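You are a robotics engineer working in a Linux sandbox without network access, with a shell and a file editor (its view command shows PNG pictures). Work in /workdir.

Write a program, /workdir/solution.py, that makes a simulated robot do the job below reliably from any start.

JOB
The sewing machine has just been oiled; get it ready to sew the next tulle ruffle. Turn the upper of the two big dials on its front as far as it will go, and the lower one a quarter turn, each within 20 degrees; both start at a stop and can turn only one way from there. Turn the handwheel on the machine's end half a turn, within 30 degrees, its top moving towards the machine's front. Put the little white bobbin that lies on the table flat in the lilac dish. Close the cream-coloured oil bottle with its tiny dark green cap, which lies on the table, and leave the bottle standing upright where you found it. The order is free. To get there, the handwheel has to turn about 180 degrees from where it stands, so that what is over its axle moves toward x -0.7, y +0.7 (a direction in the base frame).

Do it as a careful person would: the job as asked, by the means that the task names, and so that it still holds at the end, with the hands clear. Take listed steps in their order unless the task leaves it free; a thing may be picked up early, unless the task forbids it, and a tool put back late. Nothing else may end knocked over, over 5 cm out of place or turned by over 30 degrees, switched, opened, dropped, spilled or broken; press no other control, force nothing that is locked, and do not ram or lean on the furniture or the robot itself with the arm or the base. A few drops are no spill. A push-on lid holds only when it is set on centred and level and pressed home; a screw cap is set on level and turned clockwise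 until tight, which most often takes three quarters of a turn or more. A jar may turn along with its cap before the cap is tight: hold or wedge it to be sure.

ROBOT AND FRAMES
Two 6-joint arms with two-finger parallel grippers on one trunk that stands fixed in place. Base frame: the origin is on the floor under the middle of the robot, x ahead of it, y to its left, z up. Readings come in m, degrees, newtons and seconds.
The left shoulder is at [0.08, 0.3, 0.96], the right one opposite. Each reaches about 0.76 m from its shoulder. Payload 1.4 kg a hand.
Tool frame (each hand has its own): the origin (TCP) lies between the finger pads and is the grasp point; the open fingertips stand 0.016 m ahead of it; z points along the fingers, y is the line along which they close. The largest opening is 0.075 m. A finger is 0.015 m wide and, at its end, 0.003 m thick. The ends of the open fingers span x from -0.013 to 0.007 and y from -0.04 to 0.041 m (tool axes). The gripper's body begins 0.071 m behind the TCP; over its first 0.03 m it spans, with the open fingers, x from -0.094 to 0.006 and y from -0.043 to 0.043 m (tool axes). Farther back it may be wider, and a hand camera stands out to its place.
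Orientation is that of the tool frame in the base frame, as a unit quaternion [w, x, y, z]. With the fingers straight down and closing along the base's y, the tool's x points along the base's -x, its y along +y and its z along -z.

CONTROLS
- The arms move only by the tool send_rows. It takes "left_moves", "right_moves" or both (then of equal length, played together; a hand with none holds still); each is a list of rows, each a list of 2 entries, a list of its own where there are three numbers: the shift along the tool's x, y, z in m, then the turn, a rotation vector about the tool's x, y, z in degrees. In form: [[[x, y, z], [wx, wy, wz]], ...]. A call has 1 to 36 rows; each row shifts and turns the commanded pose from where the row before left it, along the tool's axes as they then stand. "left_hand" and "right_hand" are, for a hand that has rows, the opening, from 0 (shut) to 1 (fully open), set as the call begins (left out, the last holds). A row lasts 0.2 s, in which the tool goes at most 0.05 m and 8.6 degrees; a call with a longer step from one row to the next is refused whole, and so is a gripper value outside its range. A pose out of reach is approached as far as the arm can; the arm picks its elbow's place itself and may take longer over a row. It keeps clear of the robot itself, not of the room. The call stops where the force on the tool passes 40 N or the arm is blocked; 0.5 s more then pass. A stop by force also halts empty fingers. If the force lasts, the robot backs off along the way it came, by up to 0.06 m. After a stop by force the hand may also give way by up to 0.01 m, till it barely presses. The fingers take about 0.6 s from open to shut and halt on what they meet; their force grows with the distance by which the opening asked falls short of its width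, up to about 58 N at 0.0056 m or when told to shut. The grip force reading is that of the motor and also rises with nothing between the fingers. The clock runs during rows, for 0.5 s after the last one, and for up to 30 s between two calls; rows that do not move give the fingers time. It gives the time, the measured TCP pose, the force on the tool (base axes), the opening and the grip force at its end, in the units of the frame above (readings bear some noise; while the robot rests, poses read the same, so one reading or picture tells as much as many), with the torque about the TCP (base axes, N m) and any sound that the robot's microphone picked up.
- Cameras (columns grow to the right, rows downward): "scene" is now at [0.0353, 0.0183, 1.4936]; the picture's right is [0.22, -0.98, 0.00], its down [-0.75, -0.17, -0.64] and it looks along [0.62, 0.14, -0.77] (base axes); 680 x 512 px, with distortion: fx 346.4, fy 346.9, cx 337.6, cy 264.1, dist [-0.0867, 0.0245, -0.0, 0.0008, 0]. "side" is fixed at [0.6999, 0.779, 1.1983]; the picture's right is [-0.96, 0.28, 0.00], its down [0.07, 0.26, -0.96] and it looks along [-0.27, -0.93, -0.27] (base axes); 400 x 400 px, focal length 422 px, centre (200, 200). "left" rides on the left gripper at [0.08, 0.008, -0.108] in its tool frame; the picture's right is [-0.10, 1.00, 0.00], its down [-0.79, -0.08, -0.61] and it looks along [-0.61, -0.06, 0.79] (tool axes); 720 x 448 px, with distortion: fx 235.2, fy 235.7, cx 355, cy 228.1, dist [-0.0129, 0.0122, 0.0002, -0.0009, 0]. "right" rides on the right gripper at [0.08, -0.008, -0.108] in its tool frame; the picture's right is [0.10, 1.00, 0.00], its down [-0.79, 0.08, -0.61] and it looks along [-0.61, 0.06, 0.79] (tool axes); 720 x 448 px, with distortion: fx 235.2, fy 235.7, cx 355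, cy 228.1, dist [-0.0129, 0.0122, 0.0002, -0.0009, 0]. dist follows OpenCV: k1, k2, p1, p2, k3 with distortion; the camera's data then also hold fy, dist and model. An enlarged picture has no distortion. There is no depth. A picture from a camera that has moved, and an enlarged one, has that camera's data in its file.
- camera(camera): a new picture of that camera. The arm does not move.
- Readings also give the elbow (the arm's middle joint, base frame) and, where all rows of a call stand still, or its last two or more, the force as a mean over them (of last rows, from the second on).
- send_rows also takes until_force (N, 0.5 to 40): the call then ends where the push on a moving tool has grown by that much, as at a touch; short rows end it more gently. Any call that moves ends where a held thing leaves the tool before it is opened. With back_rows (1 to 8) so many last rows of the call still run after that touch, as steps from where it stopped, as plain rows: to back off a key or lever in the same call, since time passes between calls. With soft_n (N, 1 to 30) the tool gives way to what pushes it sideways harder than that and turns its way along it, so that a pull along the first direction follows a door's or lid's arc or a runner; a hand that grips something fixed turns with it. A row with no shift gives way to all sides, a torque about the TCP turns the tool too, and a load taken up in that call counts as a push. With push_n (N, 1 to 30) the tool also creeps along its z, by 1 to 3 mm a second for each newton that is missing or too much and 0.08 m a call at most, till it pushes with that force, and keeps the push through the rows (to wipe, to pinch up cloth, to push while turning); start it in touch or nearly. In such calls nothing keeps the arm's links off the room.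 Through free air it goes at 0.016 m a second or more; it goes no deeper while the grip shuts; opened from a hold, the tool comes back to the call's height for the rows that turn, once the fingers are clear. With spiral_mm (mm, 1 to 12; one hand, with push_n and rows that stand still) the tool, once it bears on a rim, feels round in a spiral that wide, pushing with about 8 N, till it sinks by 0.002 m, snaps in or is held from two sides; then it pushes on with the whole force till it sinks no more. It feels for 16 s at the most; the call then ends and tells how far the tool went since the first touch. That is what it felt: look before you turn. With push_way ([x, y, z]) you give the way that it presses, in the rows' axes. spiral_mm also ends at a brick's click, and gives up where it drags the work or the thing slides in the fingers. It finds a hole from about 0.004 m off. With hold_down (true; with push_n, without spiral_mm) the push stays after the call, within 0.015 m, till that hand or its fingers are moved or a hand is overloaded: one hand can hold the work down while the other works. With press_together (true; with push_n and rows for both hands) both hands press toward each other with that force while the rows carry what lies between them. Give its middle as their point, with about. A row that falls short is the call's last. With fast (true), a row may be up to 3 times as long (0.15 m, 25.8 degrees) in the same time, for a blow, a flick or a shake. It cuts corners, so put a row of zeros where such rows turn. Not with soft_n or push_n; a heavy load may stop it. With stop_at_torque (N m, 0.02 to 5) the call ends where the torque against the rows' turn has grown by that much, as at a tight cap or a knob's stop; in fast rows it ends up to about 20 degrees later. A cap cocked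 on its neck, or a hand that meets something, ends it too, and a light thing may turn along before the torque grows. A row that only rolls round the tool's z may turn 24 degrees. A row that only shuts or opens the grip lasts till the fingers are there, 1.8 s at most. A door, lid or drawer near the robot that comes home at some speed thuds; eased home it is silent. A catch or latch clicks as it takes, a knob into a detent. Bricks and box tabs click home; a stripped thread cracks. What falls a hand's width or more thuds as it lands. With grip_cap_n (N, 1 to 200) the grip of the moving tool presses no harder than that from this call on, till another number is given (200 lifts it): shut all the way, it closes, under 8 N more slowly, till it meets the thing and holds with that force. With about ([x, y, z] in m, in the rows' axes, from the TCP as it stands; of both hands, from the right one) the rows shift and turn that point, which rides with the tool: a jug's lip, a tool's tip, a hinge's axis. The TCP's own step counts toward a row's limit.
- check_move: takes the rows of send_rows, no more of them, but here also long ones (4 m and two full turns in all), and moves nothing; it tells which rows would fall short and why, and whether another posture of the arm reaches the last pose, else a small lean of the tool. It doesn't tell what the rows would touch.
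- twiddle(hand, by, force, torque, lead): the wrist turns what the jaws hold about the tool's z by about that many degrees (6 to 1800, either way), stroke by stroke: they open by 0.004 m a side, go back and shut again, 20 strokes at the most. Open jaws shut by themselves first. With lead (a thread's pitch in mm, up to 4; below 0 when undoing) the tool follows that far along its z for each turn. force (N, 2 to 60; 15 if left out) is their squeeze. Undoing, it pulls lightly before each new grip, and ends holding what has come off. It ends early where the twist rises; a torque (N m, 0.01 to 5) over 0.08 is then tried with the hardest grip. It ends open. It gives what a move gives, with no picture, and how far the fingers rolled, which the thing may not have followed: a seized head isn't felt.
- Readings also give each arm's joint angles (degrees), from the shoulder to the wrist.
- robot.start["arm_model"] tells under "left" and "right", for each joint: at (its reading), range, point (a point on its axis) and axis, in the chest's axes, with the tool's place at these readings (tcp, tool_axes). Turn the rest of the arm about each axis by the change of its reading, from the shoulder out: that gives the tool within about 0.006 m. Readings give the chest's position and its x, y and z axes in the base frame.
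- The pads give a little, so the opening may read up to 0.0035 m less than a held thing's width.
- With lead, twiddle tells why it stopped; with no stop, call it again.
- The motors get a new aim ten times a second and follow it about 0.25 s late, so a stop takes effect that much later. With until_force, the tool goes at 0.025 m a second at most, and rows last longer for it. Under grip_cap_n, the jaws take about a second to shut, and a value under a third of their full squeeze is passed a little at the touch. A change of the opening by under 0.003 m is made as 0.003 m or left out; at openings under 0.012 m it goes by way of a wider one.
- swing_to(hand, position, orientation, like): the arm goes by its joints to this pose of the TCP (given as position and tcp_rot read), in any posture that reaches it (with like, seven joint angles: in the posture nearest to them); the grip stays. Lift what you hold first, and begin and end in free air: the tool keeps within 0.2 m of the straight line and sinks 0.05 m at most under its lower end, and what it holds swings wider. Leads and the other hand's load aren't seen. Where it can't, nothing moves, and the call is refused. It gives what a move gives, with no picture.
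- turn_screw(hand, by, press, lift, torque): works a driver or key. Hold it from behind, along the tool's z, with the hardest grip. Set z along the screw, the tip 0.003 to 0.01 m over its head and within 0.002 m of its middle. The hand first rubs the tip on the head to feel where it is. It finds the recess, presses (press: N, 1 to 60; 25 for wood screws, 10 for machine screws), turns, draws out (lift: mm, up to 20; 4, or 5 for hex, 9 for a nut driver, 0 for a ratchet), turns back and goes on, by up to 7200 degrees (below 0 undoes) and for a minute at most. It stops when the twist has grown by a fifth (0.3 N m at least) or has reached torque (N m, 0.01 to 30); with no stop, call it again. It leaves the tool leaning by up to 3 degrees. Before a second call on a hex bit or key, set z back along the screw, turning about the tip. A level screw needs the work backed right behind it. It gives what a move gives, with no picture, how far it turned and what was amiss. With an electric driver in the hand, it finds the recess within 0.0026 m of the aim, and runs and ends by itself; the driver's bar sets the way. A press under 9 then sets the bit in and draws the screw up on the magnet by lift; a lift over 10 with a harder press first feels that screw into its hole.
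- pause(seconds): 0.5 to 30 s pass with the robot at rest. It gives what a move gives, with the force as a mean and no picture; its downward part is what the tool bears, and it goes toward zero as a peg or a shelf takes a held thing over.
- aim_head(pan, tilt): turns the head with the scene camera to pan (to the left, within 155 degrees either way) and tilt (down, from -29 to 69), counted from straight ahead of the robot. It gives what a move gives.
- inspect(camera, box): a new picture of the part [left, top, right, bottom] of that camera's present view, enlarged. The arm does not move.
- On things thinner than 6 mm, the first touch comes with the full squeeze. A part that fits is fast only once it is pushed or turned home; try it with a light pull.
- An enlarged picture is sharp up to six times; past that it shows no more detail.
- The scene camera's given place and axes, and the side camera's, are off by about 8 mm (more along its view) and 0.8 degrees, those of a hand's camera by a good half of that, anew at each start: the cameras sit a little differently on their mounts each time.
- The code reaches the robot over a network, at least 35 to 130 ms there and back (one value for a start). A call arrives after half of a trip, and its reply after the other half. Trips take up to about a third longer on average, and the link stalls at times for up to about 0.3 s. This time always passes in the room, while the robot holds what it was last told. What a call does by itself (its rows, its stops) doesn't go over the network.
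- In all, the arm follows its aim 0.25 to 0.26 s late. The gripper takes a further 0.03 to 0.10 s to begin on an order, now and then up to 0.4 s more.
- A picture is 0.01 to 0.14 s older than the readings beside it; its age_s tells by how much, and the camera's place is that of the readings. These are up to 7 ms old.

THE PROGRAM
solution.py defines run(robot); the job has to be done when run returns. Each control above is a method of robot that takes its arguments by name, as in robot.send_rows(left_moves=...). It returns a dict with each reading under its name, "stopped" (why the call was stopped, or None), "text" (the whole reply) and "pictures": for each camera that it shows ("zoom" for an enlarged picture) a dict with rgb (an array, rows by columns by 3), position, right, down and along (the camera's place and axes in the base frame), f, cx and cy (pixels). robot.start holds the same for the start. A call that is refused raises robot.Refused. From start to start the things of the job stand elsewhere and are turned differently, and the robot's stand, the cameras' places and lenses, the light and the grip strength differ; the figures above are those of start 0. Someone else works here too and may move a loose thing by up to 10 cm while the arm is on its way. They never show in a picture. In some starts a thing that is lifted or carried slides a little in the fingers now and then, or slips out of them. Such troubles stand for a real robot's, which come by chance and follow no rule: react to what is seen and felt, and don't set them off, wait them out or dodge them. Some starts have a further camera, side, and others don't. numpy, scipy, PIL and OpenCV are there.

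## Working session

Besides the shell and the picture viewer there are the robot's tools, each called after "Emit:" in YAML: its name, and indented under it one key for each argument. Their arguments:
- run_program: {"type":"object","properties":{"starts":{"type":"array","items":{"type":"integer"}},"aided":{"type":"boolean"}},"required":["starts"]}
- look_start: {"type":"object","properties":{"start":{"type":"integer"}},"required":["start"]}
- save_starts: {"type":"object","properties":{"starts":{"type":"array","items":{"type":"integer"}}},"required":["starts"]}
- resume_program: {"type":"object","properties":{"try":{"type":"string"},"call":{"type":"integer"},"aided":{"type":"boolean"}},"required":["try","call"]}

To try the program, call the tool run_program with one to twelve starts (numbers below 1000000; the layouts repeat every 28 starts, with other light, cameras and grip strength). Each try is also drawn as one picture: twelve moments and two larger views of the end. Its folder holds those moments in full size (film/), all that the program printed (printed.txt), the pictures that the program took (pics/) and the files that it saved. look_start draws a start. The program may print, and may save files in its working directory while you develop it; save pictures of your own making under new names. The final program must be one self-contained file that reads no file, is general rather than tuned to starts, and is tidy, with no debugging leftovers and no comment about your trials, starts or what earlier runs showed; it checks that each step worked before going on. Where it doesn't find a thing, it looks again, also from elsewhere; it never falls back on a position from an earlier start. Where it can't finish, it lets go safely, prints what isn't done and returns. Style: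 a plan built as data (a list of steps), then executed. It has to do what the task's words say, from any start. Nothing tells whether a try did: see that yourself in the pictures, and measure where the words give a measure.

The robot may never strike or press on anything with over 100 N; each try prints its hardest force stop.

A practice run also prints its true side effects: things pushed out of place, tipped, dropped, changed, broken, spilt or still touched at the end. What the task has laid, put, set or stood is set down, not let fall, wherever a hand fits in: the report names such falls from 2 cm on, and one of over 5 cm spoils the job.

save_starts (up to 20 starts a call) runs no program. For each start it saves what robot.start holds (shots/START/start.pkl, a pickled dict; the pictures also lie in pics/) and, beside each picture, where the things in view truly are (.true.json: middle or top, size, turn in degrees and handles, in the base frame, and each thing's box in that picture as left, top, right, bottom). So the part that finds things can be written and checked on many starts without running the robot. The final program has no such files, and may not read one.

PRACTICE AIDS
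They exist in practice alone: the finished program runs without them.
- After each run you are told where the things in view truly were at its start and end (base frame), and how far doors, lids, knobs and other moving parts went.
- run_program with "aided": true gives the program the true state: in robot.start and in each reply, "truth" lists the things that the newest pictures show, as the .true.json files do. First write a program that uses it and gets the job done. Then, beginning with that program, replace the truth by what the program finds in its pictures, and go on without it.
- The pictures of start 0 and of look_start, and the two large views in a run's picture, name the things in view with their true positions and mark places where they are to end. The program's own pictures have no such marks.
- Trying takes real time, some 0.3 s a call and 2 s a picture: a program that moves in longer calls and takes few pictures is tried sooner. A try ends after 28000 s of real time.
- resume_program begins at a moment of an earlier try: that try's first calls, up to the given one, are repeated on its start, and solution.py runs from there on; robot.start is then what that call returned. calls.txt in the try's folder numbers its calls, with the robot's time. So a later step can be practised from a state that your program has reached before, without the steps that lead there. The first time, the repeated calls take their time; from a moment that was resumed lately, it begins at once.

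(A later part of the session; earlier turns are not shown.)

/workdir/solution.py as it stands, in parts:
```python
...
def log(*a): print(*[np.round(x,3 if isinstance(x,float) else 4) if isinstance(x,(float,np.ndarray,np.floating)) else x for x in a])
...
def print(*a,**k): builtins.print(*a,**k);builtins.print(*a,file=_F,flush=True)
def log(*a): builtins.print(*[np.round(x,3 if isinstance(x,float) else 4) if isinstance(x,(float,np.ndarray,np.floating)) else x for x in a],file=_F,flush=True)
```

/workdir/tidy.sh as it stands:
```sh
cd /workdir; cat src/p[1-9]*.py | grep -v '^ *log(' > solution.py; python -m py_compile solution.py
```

Emit:
run_program:
  starts: [471208,612040,58109]

```text
start 471208: the program ran to its end; ended at 523 s after 328 calls; force stops 0; side effects: none; picture: runs/056_start471208/film.png
truly, at the start (base frame, m): stitch length dial middle [0.772, 0.103, 0.971], turned to 0.0 degrees (shut 0.0, open 180.0); stitch pattern dial middle [0.77, 0.101, 0.873], turned to 0.0 degrees (shut 0.0, open 180.0); handwheel middle [0.769, -0.012, 0.964], turned to 0.0 degrees (shut 0.0, open 360.0); wound bobbin middle [0.327, 0.046, 0.756], turned -137.0 degrees; lilac dish top [0.412, 0.149, 0.754], turned -35.0 degrees; machine oil bottle middle [0.43, -0.007, 0.818], turned -85.0 degrees; lilac dish middle [0.412, 0.149, 0.761], turned -35.0 degrees; starch spray bottle middle [0.627, -0.172, 0.865], turned 173.0 degrees; starch spray trigger middle [0.63, -0.15, 0.94], turned to -0.0 degrees (shut 0.0, open 22.0); gathered tulle ruffle middle [0.681, 0.338, 0.78], its own corners [[0.586, 0.308, 0.751], [0.715, 0.427, 0.786], [0.722, 0.435, 0.812], [0.605, 0.328, 0.816]], 44% lying open; starch spray bottle middle [0.709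, -0.169, 0.865], turned 177.0 degrees; sewing machine plug middle [0.272, 0.06, 0.668], turned -45.0 degrees; starch spray trigger middle [0.71, -0.148, 0.94], turned to -0.0 degrees (shut 0.0, open 22.0); oil bottle cap middle [0.665, -0.085, 0.757], turned -135.0 degrees; flowered saucer middle [0.639, 0.029, 0.764], turned -135.0 degrees; power switch middle [0.746, 0.027, 0.861], turned to 14.0 degrees (shut -14.0, open 14.0)
truly, at the end (base frame, m): stitch length dial middle [0.772, 0.103, 0.971], turned to 179.9 degrees (shut 0.0, open 180.0); stitch pattern dial middle [0.77, 0.101, 0.873], turned to 90.0 degrees (shut 0.0, open 180.0); handwheel middle [0.769, -0.012, 0.964], turned to 192.1 degrees (shut 0.0, open 360.0); wound bobbin middle [0.413, 0.151, 0.76], turned -83.0 degrees; lilac dish top [0.412, 0.149, 0.754], turned -35.0 degrees; machine oil bottle middle [0.429, -0.009, 0.818], turned -86.0 degrees; starch spray trigger middle [0.63, -0.15, 0.94], turned to -0.0 degrees (shut 0.0, open 22.0); starch spray bottle middle [0.627, -0.172, 0.865], turned 173.0 degrees; starch spray trigger middle [0.71, -0.148, 0.94], turned to -0.0 degrees (shut 0.0, open 22.0); oil bottle cap middle [0.429, -0.009, 0.883], turned -86.0 degrees; starch spray bottle middle [0.709, -0.169, 0.865], turned 177.0 degrees
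truly, parts that move: stitch length dial turns from 0 (shut) to 180 (open) degrees: 0 at the start, 0 to 179.9 on the way, 179.9 at the end; stitch pattern dial turns from 0 (shut) to 180 (open) degrees: 0 at the start, 0 to 90.1 on the way, 90 at the end; handwheel turns from 0 (shut) to 360 (open) degrees: 0 at the start, -0.1 to 192.1 on the way, 192.1 at the end; starch spray trigger turns from 0 (shut) to 22 (open) degrees: -0 at the start, -0 to -0 on the way, -0 at the end; starch spray trigger turns from 0 (shut) to 22 (open) degrees: -0 at the start, -0 to -0 on the way, -0 at the end; power switch turns from -14 (shut) to 14 (open) degrees: 14 at the start, 14 to 14 on the way, 14 at the end; speed slider slides from 22 (shut) to 44 (open) mm: 22 at the start, 22 to 22 on the way, 22 at the end; bobbin winder slides from 0 (shut) to 8 (open) mm: 0 at the start, 0 to 0 on the way, 0 at the end

start 612040: the program ran to its end; ended at 612 s after 391 calls; force stops 0; side effects: none; picture: runs/056_start612040/film.png
truly, at the start (base frame, m): stitch length dial middle [0.772, 0.103, 0.971], turned to 0.0 degrees (shut 0.0, open 180.0); stitch pattern dial middle [0.77, 0.101, 0.873], turned to 0.0 degrees (shut 0.0, open 180.0); handwheel middle [0.769, -0.012, 0.964], turned to 0.0 degrees (shut 0.0, open 360.0); wound bobbin middle [0.494, 0.068, 0.756], turned 160.0 degrees; lilac dish top [0.464, 0.165, 0.754], turned 23.0 degrees; machine oil bottle middle [0.425, -0.018, 0.818], turned -140.0 degrees; lilac dish middle [0.464, 0.165, 0.761], turned 23.0 degrees; starch spray bottle middle [0.627, -0.172, 0.865], turned 173.0 degrees; starch spray trigger middle [0.63, -0.15, 0.94], turned to -0.0 degrees (shut 0.0, open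 22.0); gathered tulle ruffle middle [0.681, 0.338, 0.78], its own corners [[0.586, 0.308, 0.751], [0.715, 0.427, 0.786], [0.722, 0.435, 0.812], [0.605, 0.328, 0.816]], 44% lying open; starch spray bottle middle [0.709, -0.169, 0.865], turned 177.0 degrees; starch spray trigger middle [0.71, -0.148, 0.94], turned to -0.0 degrees (shut 0.0, open 22.0); sewing machine plug middle [0.272, 0.06, 0.668], turned -45.0 degrees; oil bottle cap middle [0.665, -0.085, 0.757], turned -135.0 degrees; flowered saucer middle [0.639, 0.029, 0.764], turned -135.0 degrees; power switch middle [0.746, 0.027, 0.861], turned to 14.0 degrees (shut -14.0, open 14.0)
truly, at the end (base frame, m): stitch length dial middle [0.772, 0.103, 0.971], turned to 180.0 degrees (shut 0.0, open 180.0); stitch pattern dial middle [0.77, 0.101, 0.873], turned to 90.0 degrees (shut 0.0, open 180.0); handwheel middle [0.769, -0.012, 0.964], turned to 185.1 degrees (shut 0.0, open 360.0); wound bobbin middle [0.461, 0.167, 0.76], turned 171.0 degrees; lilac dish top [0.464, 0.165, 0.754], turned 23.0 degrees; machine oil bottle middle [0.42, -0.02, 0.818], turned -140.0 degrees; starch spray trigger middle [0.63, -0.15, 0.94], turned to -0.0 degrees (shut 0.0, open 22.0); starch spray bottle middle [0.627, -0.172, 0.865], turned 173.0 degrees; starch spray trigger middle [0.71, -0.148, 0.94], turned to -0.0 degrees (shut 0.0, open 22.0); oil bottle cap middle [0.42, -0.02, 0.883], turned -99.0 degrees; starch spray bottle middle [0.709, -0.169, 0.865], turned 177.0 degrees; tulle roll middle [0.615, -0.742, 1.22], turned -135.0 degrees
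truly, parts that move: stitch length dial turns from 0 (shut) to 180 (open) degrees: 0 at the start, 0 to 180 on the way, 180 at the end; stitch pattern dial turns from 0 (shut) to 180 (open) degrees: 0 at the start, 0 to 90.9 on the way, 90 at the end; handwheel turns from 0 (shut) to 360 (open) degrees: 0 at the start, 0 to 185.1 on the way, 185.1 at the end; starch spray trigger turns from 0 (shut) to 22 (open) degrees: -0 at the start, -0 to -0 on the way, -0 at the end; starch spray trigger turns from 0 (shut) to 22 (open) degrees: -0 at the start, -0 to -0 on the way, -0 at the end; power switch turns from -14 (shut) to 14 (open) degrees: 14 at the start, 14 to 14 on the way, 14 at the end; speed slider slides from 22 (shut) to 44 (open) mm: 22 at the start, 22 to 22 on the way, 22 at the end; bobbin winder slides from 0 (shut) to 8 (open) mm: 0 at the start, 0 to 0 on the way, 0 at the end

start 58109: the program ran to its end; ended at 487 s after 298 calls; force stops 0; side effects: none; picture: runs/056_start58109/film.png
truly, at the start (base frame, m): stitch length dial middle [0.666, 0.138, 0.971], turned to 0.0 degrees (shut 0.0, open 180.0); stitch pattern dial middle [0.664, 0.137, 0.873], turned to 0.0 degrees (shut 0.0, open 180.0); handwheel middle [0.663, 0.024, 0.964], turned to 0.0 degrees (shut 0.0, open 360.0); wound bobbin middle [0.226, 0.109, 0.756], turned -30.0 degrees; lilac dish top [0.37, 0.17, 0.754], turned -72.0 degrees; machine oil bottle middle [0.352, 0.057, 0.818], turned -163.0 degrees; lilac dish middle [0.37, 0.17, 0.761], turned -72.0 degrees; starch spray bottle middle [0.521, -0.136, 0.865], turned 173.0 degrees; gathered tulle ruffle middle [0.575, 0.373, 0.78], its own corners [[0.48, 0.344, 0.751], [0.609, 0.463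, 0.786], [0.616, 0.47, 0.812], [0.499, 0.363, 0.816]], 44% lying open; starch spray trigger middle [0.524, -0.115, 0.94], turned to -0.0 degrees (shut 0.0, open 22.0); starch spray bottle middle [0.603, -0.134, 0.865], turned 177.0 degrees; starch spray trigger middle [0.604, -0.112, 0.94], turned to -0.0 degrees (shut 0.0, open 22.0); flowered saucer middle [0.533, 0.064, 0.764], turned -135.0 degrees; oil bottle cap middle [0.559, -0.049, 0.757], turned -135.0 degrees; power switch middle [0.64, 0.063, 0.861], turned to 14.0 degrees (shut -14.0, open 14.0); bobbin winder middle [0.676, 0.085, 1.029], slid to 0.0 (shut 0.0, open 0.008)
truly, at the end (base frame, m): stitch length dial middle [0.666, 0.138, 0.971], turned to 179.7 degrees (shut 0.0, open 180.0); stitch pattern dial middle [0.664, 0.137, 0.873], turned to 90.1 degrees (shut 0.0, open 180.0); handwheel middle [0.663, 0.024, 0.964], turned to 187.2 degrees (shut 0.0, open 360.0); wound bobbin middle [0.367, 0.173, 0.76], turned 14.0 degrees; lilac dish top [0.37, 0.17, 0.754], turned -72.0 degrees; machine oil bottle middle [0.35, 0.055, 0.818], turned -163.0 degrees; starch spray trigger middle [0.524, -0.115, 0.94], turned to -0.0 degrees (shut 0.0, open 22.0); starch spray bottle middle [0.521, -0.136, 0.865], turned 173.0 degrees; starch spray trigger middle [0.604, -0.112, 0.94], turned to -0.0 degrees (shut 0.0, open 22.0); tulle roll middle [0.509, -0.707, 1.22], turned -135.0 degrees; starch spray bottle middle [0.603, -0.134, 0.865], turned 177.0 degrees
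truly, parts that move: stitch length dial turns from 0 (shut) to 180 (open) degrees: 0 at the start, 0 to 179.7 on the way, 179.7 at the end; stitch pattern dial turns from 0 (shut) to 180 (open) degrees: 0 at the start, 0 to 90.7 on the way, 90.1 at the end; handwheel turns from 0 (shut) to 360 (open) degrees: 0 at the start, 0 to 187.2 on the way, 187.2 at the end; starch spray trigger turns from 0 (shut) to 22 (open) degrees: -0 at the start, -0 to -0 on the way, -0 at the end; starch spray trigger turns from 0 (shut) to 22 (open) degrees: -0 at the start, -0 to -0 on the way, -0 at the end; power switch turns from -14 (shut) to 14 (open) degrees: 14 at the start, 14 to 14 on the way, 14 at the end; bobbin winder slides from 0 (shut) to 8 (open) mm: 0 at the start, 0 to 0 on the way, 0 at the end; starch spray trigger turns from 0 (shut) to 22 (open) degrees: -0 at the start, -0 to -0 on the way, -0 at the end
```

```bash
cd /workdir; for d in runs/056*; do echo "== $d"; cat $d/printed.txt | head; grep -h "^carry\|^ down\|^handwheel\|^read handwheel\|^press\|^seated\|^ gripped\|SOUND\|^ lift" $d/log.txt | cut -c1-130; done
```

```text
== runs/056_start471208
SOUND {} ['heard: click']
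SOUND {} ['heard: click']
read handwheel 3.0 0.8213 04_read
handwheel right 234.875 45.0 [-0.7071 -0.     -0.7071] [-0.7071  0.     -0.7071]
handwheel right 234.875 45.0 [-0.7071 -0.     -0.7071] [-0.7071  0.     -0.7071]
handwheel right 229.875 40.0 [-0.7071 -0.     -0.7071] [-0.7071  0.     -0.7071]
read handwheel 126.0 0.857 10_read
handwheel right 232.268 45.0 [-0.766  -0.     -0.6428] [-0.766   0.     -0.6428]
handwheel right 201.875 12.0 [-0.7071 -0.     -0.7071] [-0.7071 -0.     -0.7071]
read handwheel 191.0 0.878 15_read
seated bobbin 0.195 17_bobbin
carry bobbin left 90 0.027 [-0.1736  0.9848 -0.    ] [0.   0.   0.07]
 gripped [-3.   0.  16.9] 0.019
 down [1.3 1.2 2.1] [0.9 0.1 2.2] 
seated bobbin 0.699 29_bobbin
seated cap 0.253 31_cap
carry cap right 42 0.01 [-0.6666  0.0583 -0.7431] [-0.0635  0.0056  0.0288]
 gripped [ 7.3  0.  15.3] 0.012
 down [-0.1  0.3  2.2] [-0.2 -0.5  1.6] 
press right 90 0.02 [-0.4226  0.9063 -0.    ]
 lift [-0.7  0.  -1.6] [ 0.4224 -0.0091  0.755 ] 
 lift [-0.2 -0.5  7.2] [ 0.4231 -0.0101  0.7638] 
seated cap 0.817 48_cap
read handwheel 191.0 0.889 50_read
seated bobbin 0.694 52_bobbin
seated cap 0.818 54_cap
== runs/056_start58109
SOUND {} ['heard: click']
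SOUND {} ['heard: click']
read handwheel 1.0 0.5252 04_read
handwheel left 252.5 65.0 [ 0.766   0.     -0.6428] [ 0.766   0.     -0.6428]
handwheel left 252.353 65.0 [ 0.766   0.     -0.6428] [ 0.766   0.     -0.6428]
read handwheel 130.0 0.5829 09_read
handwheel right 237.5 50.0 [ 0.766  -0.     -0.6428] [ 0.766  -0.     -0.6428]
read handwheel 184.0 0.5869 13_read
seated bobbin 0.222 15_bobbin
carry bobbin left 90 0.02 [-0.342   0.9397 -0.    ] [0.   0.   0.07]
 gripped [-2.   0.  18.6] 0.02
 down [-0.6  1.8  0.9] [-0.5  1.6  1.8] 
seated bobbin 0.721 27_bobbin
seated cap 0.194 29_cap
carry cap left 55 0.012 [-0.671   0.4698 -0.5736] [-0.0329  0.023   0.0573]
 gripped [ 6.3  0.  17.6] 0.011
 down [0.9 0.2 1.6] [0.4 0.7 2. ] 
press left 90 0.024 [-0.766   0.6428 -0.    ]
 lift [-0.6  0.4 -1. ] [0.3508 0.0638 0.7552] 
 lift [-0.4  0.   8.1] [0.351  0.0633 0.7646] 
seated cap 0.834 46_cap
read handwheel 184.0 0.5928 48_read
seated bobbin 0.72 50_bobbin
seated cap 0.843 52_cap
== runs/056_start612040
SOUND {} ['heard: click']
SOUND {} ['heard: click']
read handwheel 3.0 0.8815 04_read
handwheel left 202.13 15.0 [ 0.766   0.     -0.6428] [ 0.766  -0.     -0.6428]
handwheel left 200.319 15.0 [ 0.766   0.     -0.6428] [ 0.766  -0.     -0.6428]
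handwheel left 201.067 15.0 [ 0.766   0.     -0.6428] [ 0.766  -0.     -0.6428]
handwheel left 199.579 15.0 [ 0.766   0.     -0.6428] [ 0.766  -0.     -0.6428]
handwheel left 200.612 15.0 [ 0.766   0.     -0.6428] [ 0.766  -0.     -0.6428]
handwheel left 200.72 15.0 [ 0.766   0.     -0.6428] [ 0.766  -0.     -0.6428]
handwheel left 199.775 15.0 [ 0.766   0.     -0.6428] [ 0.766  -0.     -0.6428]
handwheel left 201.085 15.0 [ 0.766   0.     -0.6428] [ 0.766  -0.     -0.6428]
handwheel left 196.565 10.0 [ 0.766   0.     -0.6428] [ 0.766  -0.     -0.6428]
read handwheel 164.0 0.8973 16_read
handwheel right 208.875 19.0 [-0.7071  0.     -0.7071] [-0.7071 -0.     -0.7071]
read handwheel 183.0 0.8862 20_read
seated bobbin 0.192 22_bobbin
carry bobbin left 80 0.027 [-0.8925  0.4162 -0.1736] [0.   0.   0.07]
 gripped [ 3.3  0.  20.1] 0.02
 down [-1.7  1.6  2.4] [-0.6  0.9  1.3] 
seated bobbin 0.653 34_bobbin
seated cap 0.181 36_cap
carry cap right 42 0.011 [-0.6666  0.0583 -0.7431] [-0.0635  0.0056  0.0288]
 gripped [ 9.9  0.  16.6] 0.011
 down [1.2 1.2 0.3] [0.1 0.  1.3] 
press right 90 0.022 [-0.2588  0.9659 -0.    ]
 lift [-0.9 -0.5 -1.2] [ 0.4335 -0.0203  0.7563] 
 lift [-0.5  0.1 10.1] [ 0.4342 -0.0199  0.7674] 
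seated cap 0.768 53_cap
read handwheel 184.0 0.9056 55_read
seated bobbin 0.659 57_bobbin
seated cap 0.766 59_cap
```

```bash
cd /workdir && sh tidy.sh && python scan.py; awk 'length>120' solution.py; cmp solution.py old/final_g.py && echo same; grep -c "log(\|keep_view\|truth" solution.py; python -c "
for s in [304757,861203,129690,700028,560020,733011,990418,418602,266816,153127,681540,927369]: print(s,s%28)"
```

```text
unused def run
undefined set()
same
2
304757 5
861203 7
129690 22
700028 0
560020 20
733011 27
990418 2
418602 2
266816 4
153127 23
681540 20
927369 9
```

```bash
cd /workdir && grep -n "log(\|keep_view\|truth" solution.py
```

```text
132:        relative = np.log((self.smooth + 4) / self.wood)
467:    level = np.log(colour[..., 0] + colour[..., 1])
```

Emit:
run_program:
  starts: [304757,861203,129690,700028,560020,733011,990418,266816,153127,681536,927373,418616]

```text
start 304757: the program ran to its end; ended at 475 s after 296 calls; force stops 0; side effects: none; picture: runs/057_start304757/film.png
truly, at the start (base frame, m): stitch length dial middle [0.666, 0.138, 0.971], turned to 0.0 degrees (shut 0.0, open 180.0); stitch pattern dial middle [0.664, 0.137, 0.873], turned to 0.0 degrees (shut 0.0, open 180.0); handwheel middle [0.663, 0.024, 0.964], turned to 0.0 degrees (shut 0.0, open 360.0); wound bobbin middle [0.322, 0.037, 0.756], turned -128.0 degrees; lilac dish top [0.238, 0.144, 0.754], turned 122.0 degrees; machine oil bottle middle [0.396, -0.091, 0.818], turned 149.0 degrees; starch spray bottle middle [0.521, -0.136, 0.865], turned 173.0 degrees; gathered tulle ruffle middle [0.575, 0.373, 0.78], its own corners [[0.48, 0.344, 0.751], [0.609, 0.463, 0.786], [0.616, 0.47, 0.812], [0.499, 0.363, 0.816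]], 44% lying open; starch spray trigger middle [0.524, -0.115, 0.94], turned to -0.0 degrees (shut 0.0, open 22.0); lilac dish middle [0.238, 0.144, 0.761], turned 122.0 degrees; starch spray bottle middle [0.603, -0.134, 0.865], turned 177.0 degrees; starch spray trigger middle [0.604, -0.112, 0.94], turned to -0.0 degrees (shut 0.0, open 22.0); flowered saucer middle [0.533, 0.064, 0.764], turned -135.0 degrees; oil bottle cap middle [0.559, -0.049, 0.757], turned -135.0 degrees; power switch middle [0.64, 0.063, 0.861], turned to 14.0 degrees (shut -14.0, open 14.0); bobbin winder middle [0.676, 0.085, 1.029], slid to 0.0 (shut 0.0, open 0.008)
truly, at the end (base frame, m): stitch length dial middle [0.666, 0.138, 0.971], turned to 179.5 degrees (shut 0.0, open 180.0); stitch pattern dial middle [0.664, 0.137, 0.873], turned to 90.1 degrees (shut 0.0, open 180.0); handwheel middle [0.663, 0.024, 0.964], turned to 186.4 degrees (shut 0.0, open 360.0); wound bobbin middle [0.238, 0.147, 0.76], turned -145.0 degrees; lilac dish top [0.238, 0.144, 0.754], turned 122.0 degrees; machine oil bottle middle [0.396, -0.09, 0.818], turned 149.0 degrees; starch spray trigger middle [0.524, -0.115, 0.94], turned to -0.0 degrees (shut 0.0, open 22.0); oil bottle cap middle [0.396, -0.09, 0.883], turned -148.0 degrees; starch spray bottle middle [0.521, -0.136, 0.865], turned 173.0 degrees; starch spray trigger middle [0.604, -0.112, 0.94], turned to -0.0 degrees (shut 0.0, open 22.0); tulle roll middle [0.509, -0.707, 1.22], turned -135.0 degrees; starch spray bottle middle [0.603, -0.134, 0.865], turned 177.0 degrees
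truly, parts that move: stitch length dial turns from 0 (shut) to 180 (open) degrees: 0 at the start, 0 to 179.5 on the way, 179.5 at the end; stitch pattern dial turns from 0 (shut) to 180 (open) degrees: 0 at the start, 0 to 90.2 on the way, 90.1 at the end; handwheel turns from 0 (shut) to 360 (open) degrees: 0 at the start, 0 to 186.4 on the way, 186.4 at the end; starch spray trigger turns from 0 (shut) to 22 (open) degrees: -0 at the start, -0 to -0 on the way, -0 at the end; starch spray trigger turns from 0 (shut) to 22 (open) degrees: -0 at the start, -0 to -0 on the way, -0 at the end; power switch turns from -14 (shut) to 14 (open) degrees: 14 at the start, 14 to 14 on the way, 14 at the end; bobbin winder slides from 0 (shut) to 8 (open) mm: 0 at the start, 0 to 0 on the way, 0 at the end; starch spray trigger turns from 0 (shut) to 22 (open) degrees: -0 at the start, -0 to -0 on the way, -0 at the end

start 861203: the program ran to its end; ended at 479 s after 296 calls; force stops 0; side effects: none; picture: runs/057_start861203/film.png
truly, at the start (base frame, m): stitch length dial middle [0.631, 0.174, 0.971], turned to 0.0 degrees (shut 0.0, open 180.0); stitch pattern dial middle [0.628, 0.172, 0.873], turned to 0.0 degrees (shut 0.0, open 180.0); handwheel middle [0.628, 0.059, 0.964], turned to 0.0 degrees (shut 0.0, open 360.0); wound bobbin middle [0.251, 0.238, 0.756], turned -141.0 degrees; lilac dish top [0.235, 0.136, 0.754], turned 84.0 degrees; machine oil bottle middle [0.372, 0.001, 0.818], turned 145.0 degrees; gathered tulle ruffle middle [0.54, 0.408, 0.78], its own corners [[0.445, 0.379, 0.751], [0.574, 0.498, 0.786], [0.581, 0.505, 0.812], [0.464, 0.399, 0.816]], 44% lying open; starch spray bottle middle [0.486, -0.101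, 0.865], turned 173.0 degrees; starch spray trigger middle [0.489, -0.079, 0.94], turned to -0.0 degrees (shut 0.0, open 22.0); flowered saucer middle [0.498, 0.1, 0.764], turned -135.0 degrees; starch spray bottle middle [0.568, -0.099, 0.865], turned 177.0 degrees; lilac dish middle [0.235, 0.136, 0.761], turned 84.0 degrees; power switch middle [0.604, 0.098, 0.861], turned to 14.0 degrees (shut -14.0, open 14.0); starch spray trigger middle [0.569, -0.077, 0.94], turned to -0.0 degrees (shut 0.0, open 22.0); bobbin winder middle [0.64, 0.121, 1.029], slid to 0.0 (shut 0.0, open 0.008); oil bottle cap middle [0.523, -0.014, 0.757], turned -135.0 degrees
truly, at the end (base frame, m): stitch length dial middle [0.631, 0.174, 0.971], turned to 179.8 degrees (shut 0.0, open 180.0); stitch pattern dial middle [0.628, 0.172, 0.873], turned to 90.0 degrees (shut 0.0, open 180.0); handwheel middle [0.628, 0.059, 0.964], turned to 186.2 degrees (shut 0.0, open 360.0); wound bobbin middle [0.234, 0.139, 0.76], turned -150.0 degrees; lilac dish top [0.235, 0.136, 0.754], turned 84.0 degrees; machine oil bottle middle [0.372, 0.0, 0.818], turned 145.0 degrees; starch spray trigger middle [0.489, -0.079, 0.94], turned to -0.0 degrees (shut 0.0, open 22.0); tulle roll middle [0.474, -0.672, 1.22], turned -135.0 degrees; starch spray bottle middle [0.486, -0.101, 0.865], turned 173.0 degrees; starch spray trigger middle [0.569, -0.077, 0.94], turned to -0.0 degrees (shut 0.0, open 22.0); starch spray bottle middle [0.568, -0.099, 0.865], turned 177.0 degrees; oil bottle cap middle [0.372, 0.0, 0.883], turned 101.0 degrees; tulle roll middle [0.417, -0.771, 1.22], turned -135.0 degrees; gathered tulle ruffle middle [0.54, 0.408, 0.78], its own corners [[0.444, 0.379, 0.751], [0.574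, 0.498, 0.786], [0.581, 0.505, 0.812], [0.464, 0.398, 0.816]], 44% lying open
truly, parts that move: stitch length dial turns from 0 (shut) to 180 (open) degrees: 0 at the start, 0 to 179.8 on the way, 179.8 at the end; stitch pattern dial turns from 0 (shut) to 180 (open) degrees: 0 at the start, 0 to 90.6 on the way, 90 at the end; handwheel turns from 0 (shut) to 360 (open) degrees: 0 at the start, 0 to 186.2 on the way, 186.2 at the end; starch spray trigger turns from 0 (shut) to 22 (open) degrees: -0 at the start, -0 to -0 on the way, -0 at the end; power switch turns from -14 (shut) to 14 (open) degrees: 14 at the start, 14 to 14 on the way, 14 at the end; starch spray trigger turns from 0 (shut) to 22 (open) degrees: -0 at the start, -0 to -0 on the way, -0 at the end; bobbin winder slides from 0 (shut) to 8 (open) mm: 0 at the start, 0 to 0 on the way, 0 at the end; winder shaft turns from 0 (shut) to 360 (open) degrees: -0 at the start, -0 to -0 on the way, 0 at the end

start 129690: the program ran to its end; ended at 463 s after 294 calls; force stops 0; side effects: none; picture: runs/057_start129690/film.png
truly, at the start (base frame, m): stitch length dial middle [0.666, 0.138, 0.971], turned to 0.0 degrees (shut 0.0, open 180.0); stitch pattern dial middle [0.664, 0.137, 0.873], turned to 0.0 degrees (shut 0.0, open 180.0); handwheel middle [0.663, 0.024, 0.964], turned to 0.0 degrees (shut 0.0, open 360.0); wound bobbin middle [0.246, 0.042, 0.756], turned -166.0 degrees; lilac dish top [0.377, 0.168, 0.754], turned -101.0 degrees; machine oil bottle middle [0.435, -0.039, 0.818], turned -90.0 degrees; lilac dish middle [0.377, 0.168, 0.761], turned -101.0 degrees; starch spray bottle middle [0.521, -0.136, 0.865], turned 173.0 degrees; gathered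 tulle ruffle middle [0.575, 0.373, 0.78], its own corners [[0.48, 0.344, 0.751], [0.609, 0.463, 0.786], [0.616, 0.47, 0.812], [0.499, 0.363, 0.816]], 44% lying open; starch spray trigger middle [0.524, -0.115, 0.94], turned to -0.0 degrees (shut 0.0, open 22.0); starch spray bottle middle [0.603, -0.134, 0.865], turned 177.0 degrees; starch spray trigger middle [0.604, -0.112, 0.94], turned to -0.0 degrees (shut 0.0, open 22.0); flowered saucer middle [0.533, 0.064, 0.764], turned -135.0 degrees; oil bottle cap middle [0.559, -0.049, 0.757], turned -135.0 degrees; power switch middle [0.64, 0.063, 0.861], turned to 14.0 degrees (shut -14.0, open 14.0); bobbin winder middle [0.676, 0.085, 1.029], slid to 0.0 (shut 0.0, open 0.008)
truly, at the end (base frame, m): stitch length dial middle [0.666, 0.138, 0.971], turned to 179.7 degrees (shut 0.0, open 180.0); stitch pattern dial middle [0.664, 0.137, 0.873], turned to 90.0 degrees (shut 0.0, open 180.0); handwheel middle [0.663, 0.024, 0.964], turned to 187.7 degrees (shut 0.0, open 360.0); wound bobbin middle [0.375, 0.169, 0.76], turned -121.0 degrees; lilac dish top [0.377, 0.168, 0.754], turned -101.0 degrees; machine oil bottle middle [0.432, -0.039, 0.818], turned -89.0 degrees; starch spray trigger middle [0.523, -0.114, 0.94], turned to -0.0 degrees (shut 0.0, open 22.0); starch spray bottle middle [0.521, -0.136, 0.865], turned 174.0 degrees; starch spray trigger middle [0.604, -0.112, 0.94], turned to -0.0 degrees (shut 0.0, open 22.0); tulle roll middle [0.509, -0.707, 1.22], turned -135.0 degrees; starch spray bottle middle [0.603, -0.134, 0.865], turned 177.0 degrees; oil bottle cap middle [0.432, -0.039, 0.883], turned -134.0 degrees
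truly, parts that move: stitch length dial turns from 0 (shut) to 180 (open) degrees: 0 at the start, 0 to 179.7 on the way, 179.7 at the end; stitch pattern dial turns from 0 (shut) to 180 (open) degrees: 0 at the start, 0 to 90.3 on the way, 90 at the end; handwheel turns from 0 (shut) to 360 (open) degrees: 0 at the start, 0 to 187.7 on the way, 187.7 at the end; starch spray trigger turns from 0 (shut) to 22 (open) degrees: -0 at the start, -0 to -0 on the way, -0 at the end; starch spray trigger turns from 0 (shut) to 22 (open) degrees: -0 at the start, -0 to -0 on the way, -0 at the end; power switch turns from -14 (shut) to 14 (open) degrees: 14 at the start, 14 to 14 on the way, 14 at the end; bobbin winder slides from 0 (shut) to 8 (open) mm: 0 at the start, 0 to 0 on the way, 0 at the end; starch spray trigger turns from 0 (shut) to 22 (open) degrees: -0 at the start, -0 to -0 on the way, -0 at the end

start 700028: the program ran to its end; ended at 551 s after 334 calls; force stops 0; side effects: none; picture: runs/057_start700028/film.png
truly, at the start (base frame, m): stitch length dial middle [0.772, 0.103, 0.971], turned to 0.0 degrees (shut 0.0, open 180.0); stitch pattern dial middle [0.77, 0.101, 0.873], turned to 0.0 degrees (shut 0.0, open 180.0); handwheel middle [0.769, -0.012, 0.964], turned to 0.0 degrees (shut 0.0, open 360.0); wound bobbin middle [0.441, 0.151, 0.756], turned -2.0 degrees; lilac dish top [0.396, 0.071, 0.754], turned -142.0 degrees; machine oil bottle middle [0.493, -0.135, 0.818], turned 40.0 degrees; starch spray bottle middle [0.627, -0.172, 0.865], turned 173.0 degrees; lilac dish middle [0.396, 0.071, 0.761], turned -142.0 degrees; starch spray trigger middle [0.63, -0.15, 0.94], turned to -0.0 degrees (shut 0.0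, open 22.0); gathered tulle ruffle middle [0.681, 0.338, 0.78], its own corners [[0.586, 0.308, 0.751], [0.715, 0.427, 0.786], [0.722, 0.435, 0.812], [0.605, 0.328, 0.816]], 44% lying open; starch spray bottle middle [0.709, -0.169, 0.865], turned 177.0 degrees; sewing machine plug middle [0.272, 0.06, 0.668], turned -45.0 degrees; starch spray trigger middle [0.71, -0.148, 0.94], turned to -0.0 degrees (shut 0.0, open 22.0); oil bottle cap middle [0.665, -0.085, 0.757], turned -135.0 degrees; flowered saucer middle [0.639, 0.029, 0.764], turned -135.0 degrees; power switch middle [0.746, 0.027, 0.861], turned to 14.0 degrees (shut -14.0, open 14.0)
truly, at the end (base frame, m): stitch length dial middle [0.772, 0.103, 0.971], turned to 179.7 degrees (shut 0.0, open 180.0); stitch pattern dial middle [0.77, 0.101, 0.873], turned to 90.0 degrees (shut 0.0, open 180.0); handwheel middle [0.769, -0.012, 0.964], turned to 176.4 degrees (shut 0.0, open 360.0); wound bobbin middle [0.399, 0.071, 0.76], turned -5.0 degrees; lilac dish top [0.396, 0.071, 0.754], turned -142.0 degrees; machine oil bottle middle [0.491, -0.139, 0.818], turned 38.0 degrees; oil bottle cap middle [0.491, -0.139, 0.883], turned -67.0 degrees; starch spray trigger middle [0.63, -0.15, 0.94], turned to -0.0 degrees (shut 0.0, open 22.0); starch spray bottle middle [0.627, -0.172, 0.865], turned 173.0 degrees; starch spray trigger middle [0.71, -0.148, 0.94], turned to -0.0 degrees (shut 0.0, open 22.0); starch spray bottle middle [0.709, -0.169, 0.865], turned 177.0 degrees; tulle roll middle [0.615, -0.742, 1.22], turned -135.0 degrees
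truly, parts that move: stitch length dial turns from 0 (shut) to 180 (open) degrees: 0 at the start, 0 to 179.7 on the way, 179.7 at the end; stitch pattern dial turns from 0 (shut) to 180 (open) degrees: 0 at the start, 0 to 90.1 on the way, 90 at the end; handwheel turns from 0 (shut) to 360 (open) degrees: 0 at the start, -0.3 to 176.4 on the way, 176.4 at the end; starch spray trigger turns from 0 (shut) to 22 (open) degrees: -0 at the start, -0 to -0 on the way, -0 at the end; starch spray trigger turns from 0 (shut) to 22 (open) degrees: -0 at the start, -0 to -0 on the way, -0 at the end; power switch turns from -14 (shut) to 14 (open) degrees: 14 at the start, 14 to 14 on the way, 14 at the end; speed slider slides from 22 (shut) to 44 (open) mm: 22 at the start, 22 to 22 on the way, 22 at the end; bobbin winder slides from 0 (shut) to 8 (open) mm: 0 at the start, 0 to 0 on the way, 0 at the end

start 560020: the program ran to its end; ended at 619 s after 371 calls; force stops 0; side effects: none; picture: runs/057_start560020/film.png
truly, at the start (base frame, m): stitch length dial middle [0.772, 0.103, 0.971], turned to 0.0 degrees (shut 0.0, open 180.0); stitch pattern dial middle [0.77, 0.101, 0.873], turned to 0.0 degrees (shut 0.0, open 180.0); handwheel middle [0.769, -0.012, 0.964], turned to 0.0 degrees (shut 0.0, open 360.0); wound bobbin middle [0.378, 0.107, 0.756], turned -14.0 degrees; lilac dish top [0.465, 0.077, 0.754], turned 121.0 degrees; machine oil bottle middle [0.402, 0.001, 0.818], turned -67.0 degrees; starch spray bottle middle [0.627, -0.172, 0.865], turned 173.0 degrees; lilac dish middle [0.465, 0.077, 0.761], turned 121.0 degrees; starch spray trigger middle [0.63, -0.15, 0.94], turned to -0.0 degrees (shut 0.0, open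 22.0); gathered tulle ruffle middle [0.681, 0.338, 0.78], its own corners [[0.586, 0.308, 0.751], [0.715, 0.427, 0.786], [0.722, 0.435, 0.812], [0.605, 0.328, 0.816]], 44% lying open; starch spray bottle middle [0.709, -0.169, 0.865], turned 177.0 degrees; starch spray trigger middle [0.71, -0.148, 0.94], turned to -0.0 degrees (shut 0.0, open 22.0); sewing machine plug middle [0.272, 0.06, 0.668], turned -45.0 degrees; oil bottle cap middle [0.665, -0.085, 0.757], turned -135.0 degrees; flowered saucer middle [0.639, 0.029, 0.764], turned -135.0 degrees; power switch middle [0.746, 0.027, 0.861], turned to 14.0 degrees (shut -14.0, open 14.0)
truly, at the end (base frame, m): stitch length dial middle [0.772, 0.103, 0.971], turned to 180.0 degrees (shut 0.0, open 180.0); stitch pattern dial middle [0.77, 0.101, 0.873], turned to 90.0 degrees (shut 0.0, open 180.0); handwheel middle [0.769, -0.012, 0.964], turned to 183.0 degrees (shut 0.0, open 360.0); wound bobbin middle [0.464, 0.079, 0.76], turned -23.0 degrees; lilac dish top [0.465, 0.077, 0.754], turned 121.0 degrees; machine oil bottle middle [0.401, 0.001, 0.818], turned -69.0 degrees; starch spray trigger middle [0.63, -0.15, 0.94], turned to -0.0 degrees (shut 0.0, open 22.0); starch spray bottle middle [0.627, -0.172, 0.865], turned 173.0 degrees; starch spray trigger middle [0.71, -0.148, 0.94], turned to -0.0 degrees (shut 0.0, open 22.0); oil bottle cap middle [0.401, 0.001, 0.883], turned -111.0 degrees; starch spray bottle middle [0.709, -0.169, 0.865], turned 177.0 degrees
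truly, parts that move: stitch length dial turns from 0 (shut) to 180 (open) degrees: 0 at the start, 0 to 180 on the way, 180 at the end; stitch pattern dial turns from 0 (shut) to 180 (open) degrees: 0 at the start, 0 to 90.6 on the way, 90 at the end; handwheel turns from 0 (shut) to 360 (open) degrees: 0 at the start, 0 to 183 on the way, 183 at the end; starch spray trigger turns from 0 (shut) to 22 (open) degrees: -0 at the start, -0 to -0 on the way, -0 at the end; starch spray trigger turns from 0 (shut) to 22 (open) degrees: -0 at the start, -0 to -0 on the way, -0 at the end; power switch turns from -14 (shut) to 14 (open) degrees: 14 at the start, 14 to 14 on the way, 14 at the end; starch spray trigger turns from 0 (shut) to 22 (open) degrees: -0 at the start, -0 to -0 on the way, -0 at the end; bobbin winder slides from 0 (shut) to 8 (open) mm: 0 at the start, 0 to 0 on the way, 0 at the end

start 733011: the program ran to its end; ended at 507 s after 317 calls; force stops 0; side effects: none; picture: runs/057_start733011/film.png
truly, at the start (base frame, m): stitch length dial middle [0.596, 0.138, 0.971], turned to 0.0 degrees (shut 0.0, open 180.0); stitch pattern dial middle [0.593, 0.137, 0.873], turned to 0.0 degrees (shut 0.0, open 180.0); handwheel middle [0.592, 0.024, 0.964], turned to 0.0 degrees (shut 0.0, open 360.0); wound bobbin middle [0.18, 0.134, 0.756], turned -133.0 degrees; lilac dish top [0.242, 0.216, 0.754], turned 135.0 degrees; machine oil bottle middle [0.333, -0.104, 0.818], turned -96.0 degrees; starch spray bottle middle [0.451, -0.136, 0.865], turned 173.0 degrees; gathered tulle ruffle middle [0.504, 0.373, 0.78], its own corners [[0.41, 0.344, 0.751], [0.538, 0.463, 0.786], [0.546, 0.47, 0.812], [0.429, 0.363,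 0.816]], 44% lying open; starch spray trigger middle [0.453, -0.115, 0.94], turned to -0.0 degrees (shut 0.0, open 22.0); starch spray bottle middle [0.532, -0.134, 0.865], turned 177.0 degrees; lilac dish middle [0.242, 0.216, 0.761], turned 135.0 degrees; starch spray trigger middle [0.534, -0.112, 0.94], turned to -0.0 degrees (shut 0.0, open 22.0); flowered saucer middle [0.462, 0.064, 0.764], turned -135.0 degrees; power switch middle [0.569, 0.063, 0.861], turned to 14.0 degrees (shut -14.0, open 14.0); oil bottle cap middle [0.488, -0.049, 0.757], turned -135.0 degrees; bobbin winder middle [0.605, 0.085, 1.029], slid to 0.0 (shut 0.0, open 0.008)
truly, at the end (base frame, m): stitch length dial middle [0.596, 0.138, 0.971], turned to 179.8 degrees (shut 0.0, open 180.0); stitch pattern dial middle [0.593, 0.137, 0.873], turned to 89.7 degrees (shut 0.0, open 180.0); handwheel middle [0.592, 0.024, 0.964], turned to 186.8 degrees (shut 0.0, open 360.0); wound bobbin middle [0.238, 0.219, 0.76], turned -160.0 degrees; lilac dish top [0.242, 0.216, 0.754], turned 135.0 degrees; machine oil bottle middle [0.332, -0.105, 0.818], turned -96.0 degrees; starch spray trigger middle [0.453, -0.115, 0.94], turned to -0.0 degrees (shut 0.0, open 22.0); starch spray trigger middle [0.534, -0.112, 0.94], turned to -0.0 degrees (shut 0.0, open 22.0); starch spray bottle middle [0.451, -0.136, 0.865], turned 173.0 degrees; oil bottle cap middle [0.332, -0.105, 0.883], turned -5.0 degrees; starch spray bottle middle [0.532, -0.134, 0.865], turned 177.0 degrees; tulle roll middle [0.438, -0.707, 1.22], turned -135.0 degrees; gathered tulle ruffle middle [0.504, 0.373, 0.78], its own corners [[0.41, 0.344, 0.751], [0.538, 0.463, 0.786], [0.546, 0.47, 0.812], [0.429, 0.363, 0.816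]], 44% lying open
truly, parts that move: stitch length dial turns from 0 (shut) to 180 (open) degrees: 0 at the start, 0 to 179.8 on the way, 179.8 at the end; stitch pattern dial turns from 0 (shut) to 180 (open) degrees: 0 at the start, 0 to 89.7 on the way, 89.7 at the end; handwheel turns from 0 (shut) to 360 (open) degrees: 0 at the start, -0.2 to 186.8 on the way, 186.8 at the end; starch spray trigger turns from 0 (shut) to 22 (open) degrees: -0 at the start, -0 to -0 on the way, -0 at the end; starch spray trigger turns from 0 (shut) to 22 (open) degrees: -0 at the start, -0 to -0 on the way, -0 at the end; power switch turns from -14 (shut) to 14 (open) degrees: 14 at the start, 14 to 14 on the way, 14 at the end; bobbin winder slides from 0 (shut) to 8 (open) mm: 0 at the start, 0 to 0 on the way, 0 at the end; winder shaft turns from 0 (shut) to 360 (open) degrees: -0 at the start, -0 to -0 on the way, -0 at the end

start 990418: the program ran to its end; ended at 538 s after 319 calls; force stops 0; side effects: none; picture: runs/057_start990418/film.png
truly, at the start (base frame, m): stitch length dial middle [0.772, 0.103, 0.971], turned to 0.0 degrees (shut 0.0, open 180.0); stitch pattern dial middle [0.77, 0.101, 0.873], turned to 0.0 degrees (shut 0.0, open 180.0); handwheel middle [0.769, -0.012, 0.964], turned to 0.0 degrees (shut 0.0, open 360.0); wound bobbin middle [0.337, 0.033, 0.756], turned -56.0 degrees; lilac dish top [0.459, 0.156, 0.754], turned 53.0 degrees; machine oil bottle middle [0.4, -0.037, 0.818], turned -63.0 degrees; lilac dish middle [0.459, 0.156, 0.761], turned 53.0 degrees; starch spray bottle middle [0.627, -0.172, 0.865], turned 173.0 degrees; starch spray trigger middle [0.63, -0.15, 0.94], turned to -0.0 degrees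 (shut 0.0, open 22.0); gathered tulle ruffle middle [0.681, 0.338, 0.78], its own corners [[0.586, 0.308, 0.751], [0.715, 0.427, 0.786], [0.722, 0.435, 0.812], [0.605, 0.328, 0.816]], 44% lying open; starch spray bottle middle [0.709, -0.169, 0.865], turned 177.0 degrees; sewing machine plug middle [0.272, 0.06, 0.668], turned -45.0 degrees; starch spray trigger middle [0.71, -0.148, 0.94], turned to -0.0 degrees (shut 0.0, open 22.0); oil bottle cap middle [0.665, -0.085, 0.757], turned -135.0 degrees; flowered saucer middle [0.639, 0.029, 0.764], turned -135.0 degrees; power switch middle [0.746, 0.027, 0.861], turned to 14.0 degrees (shut -14.0, open 14.0)
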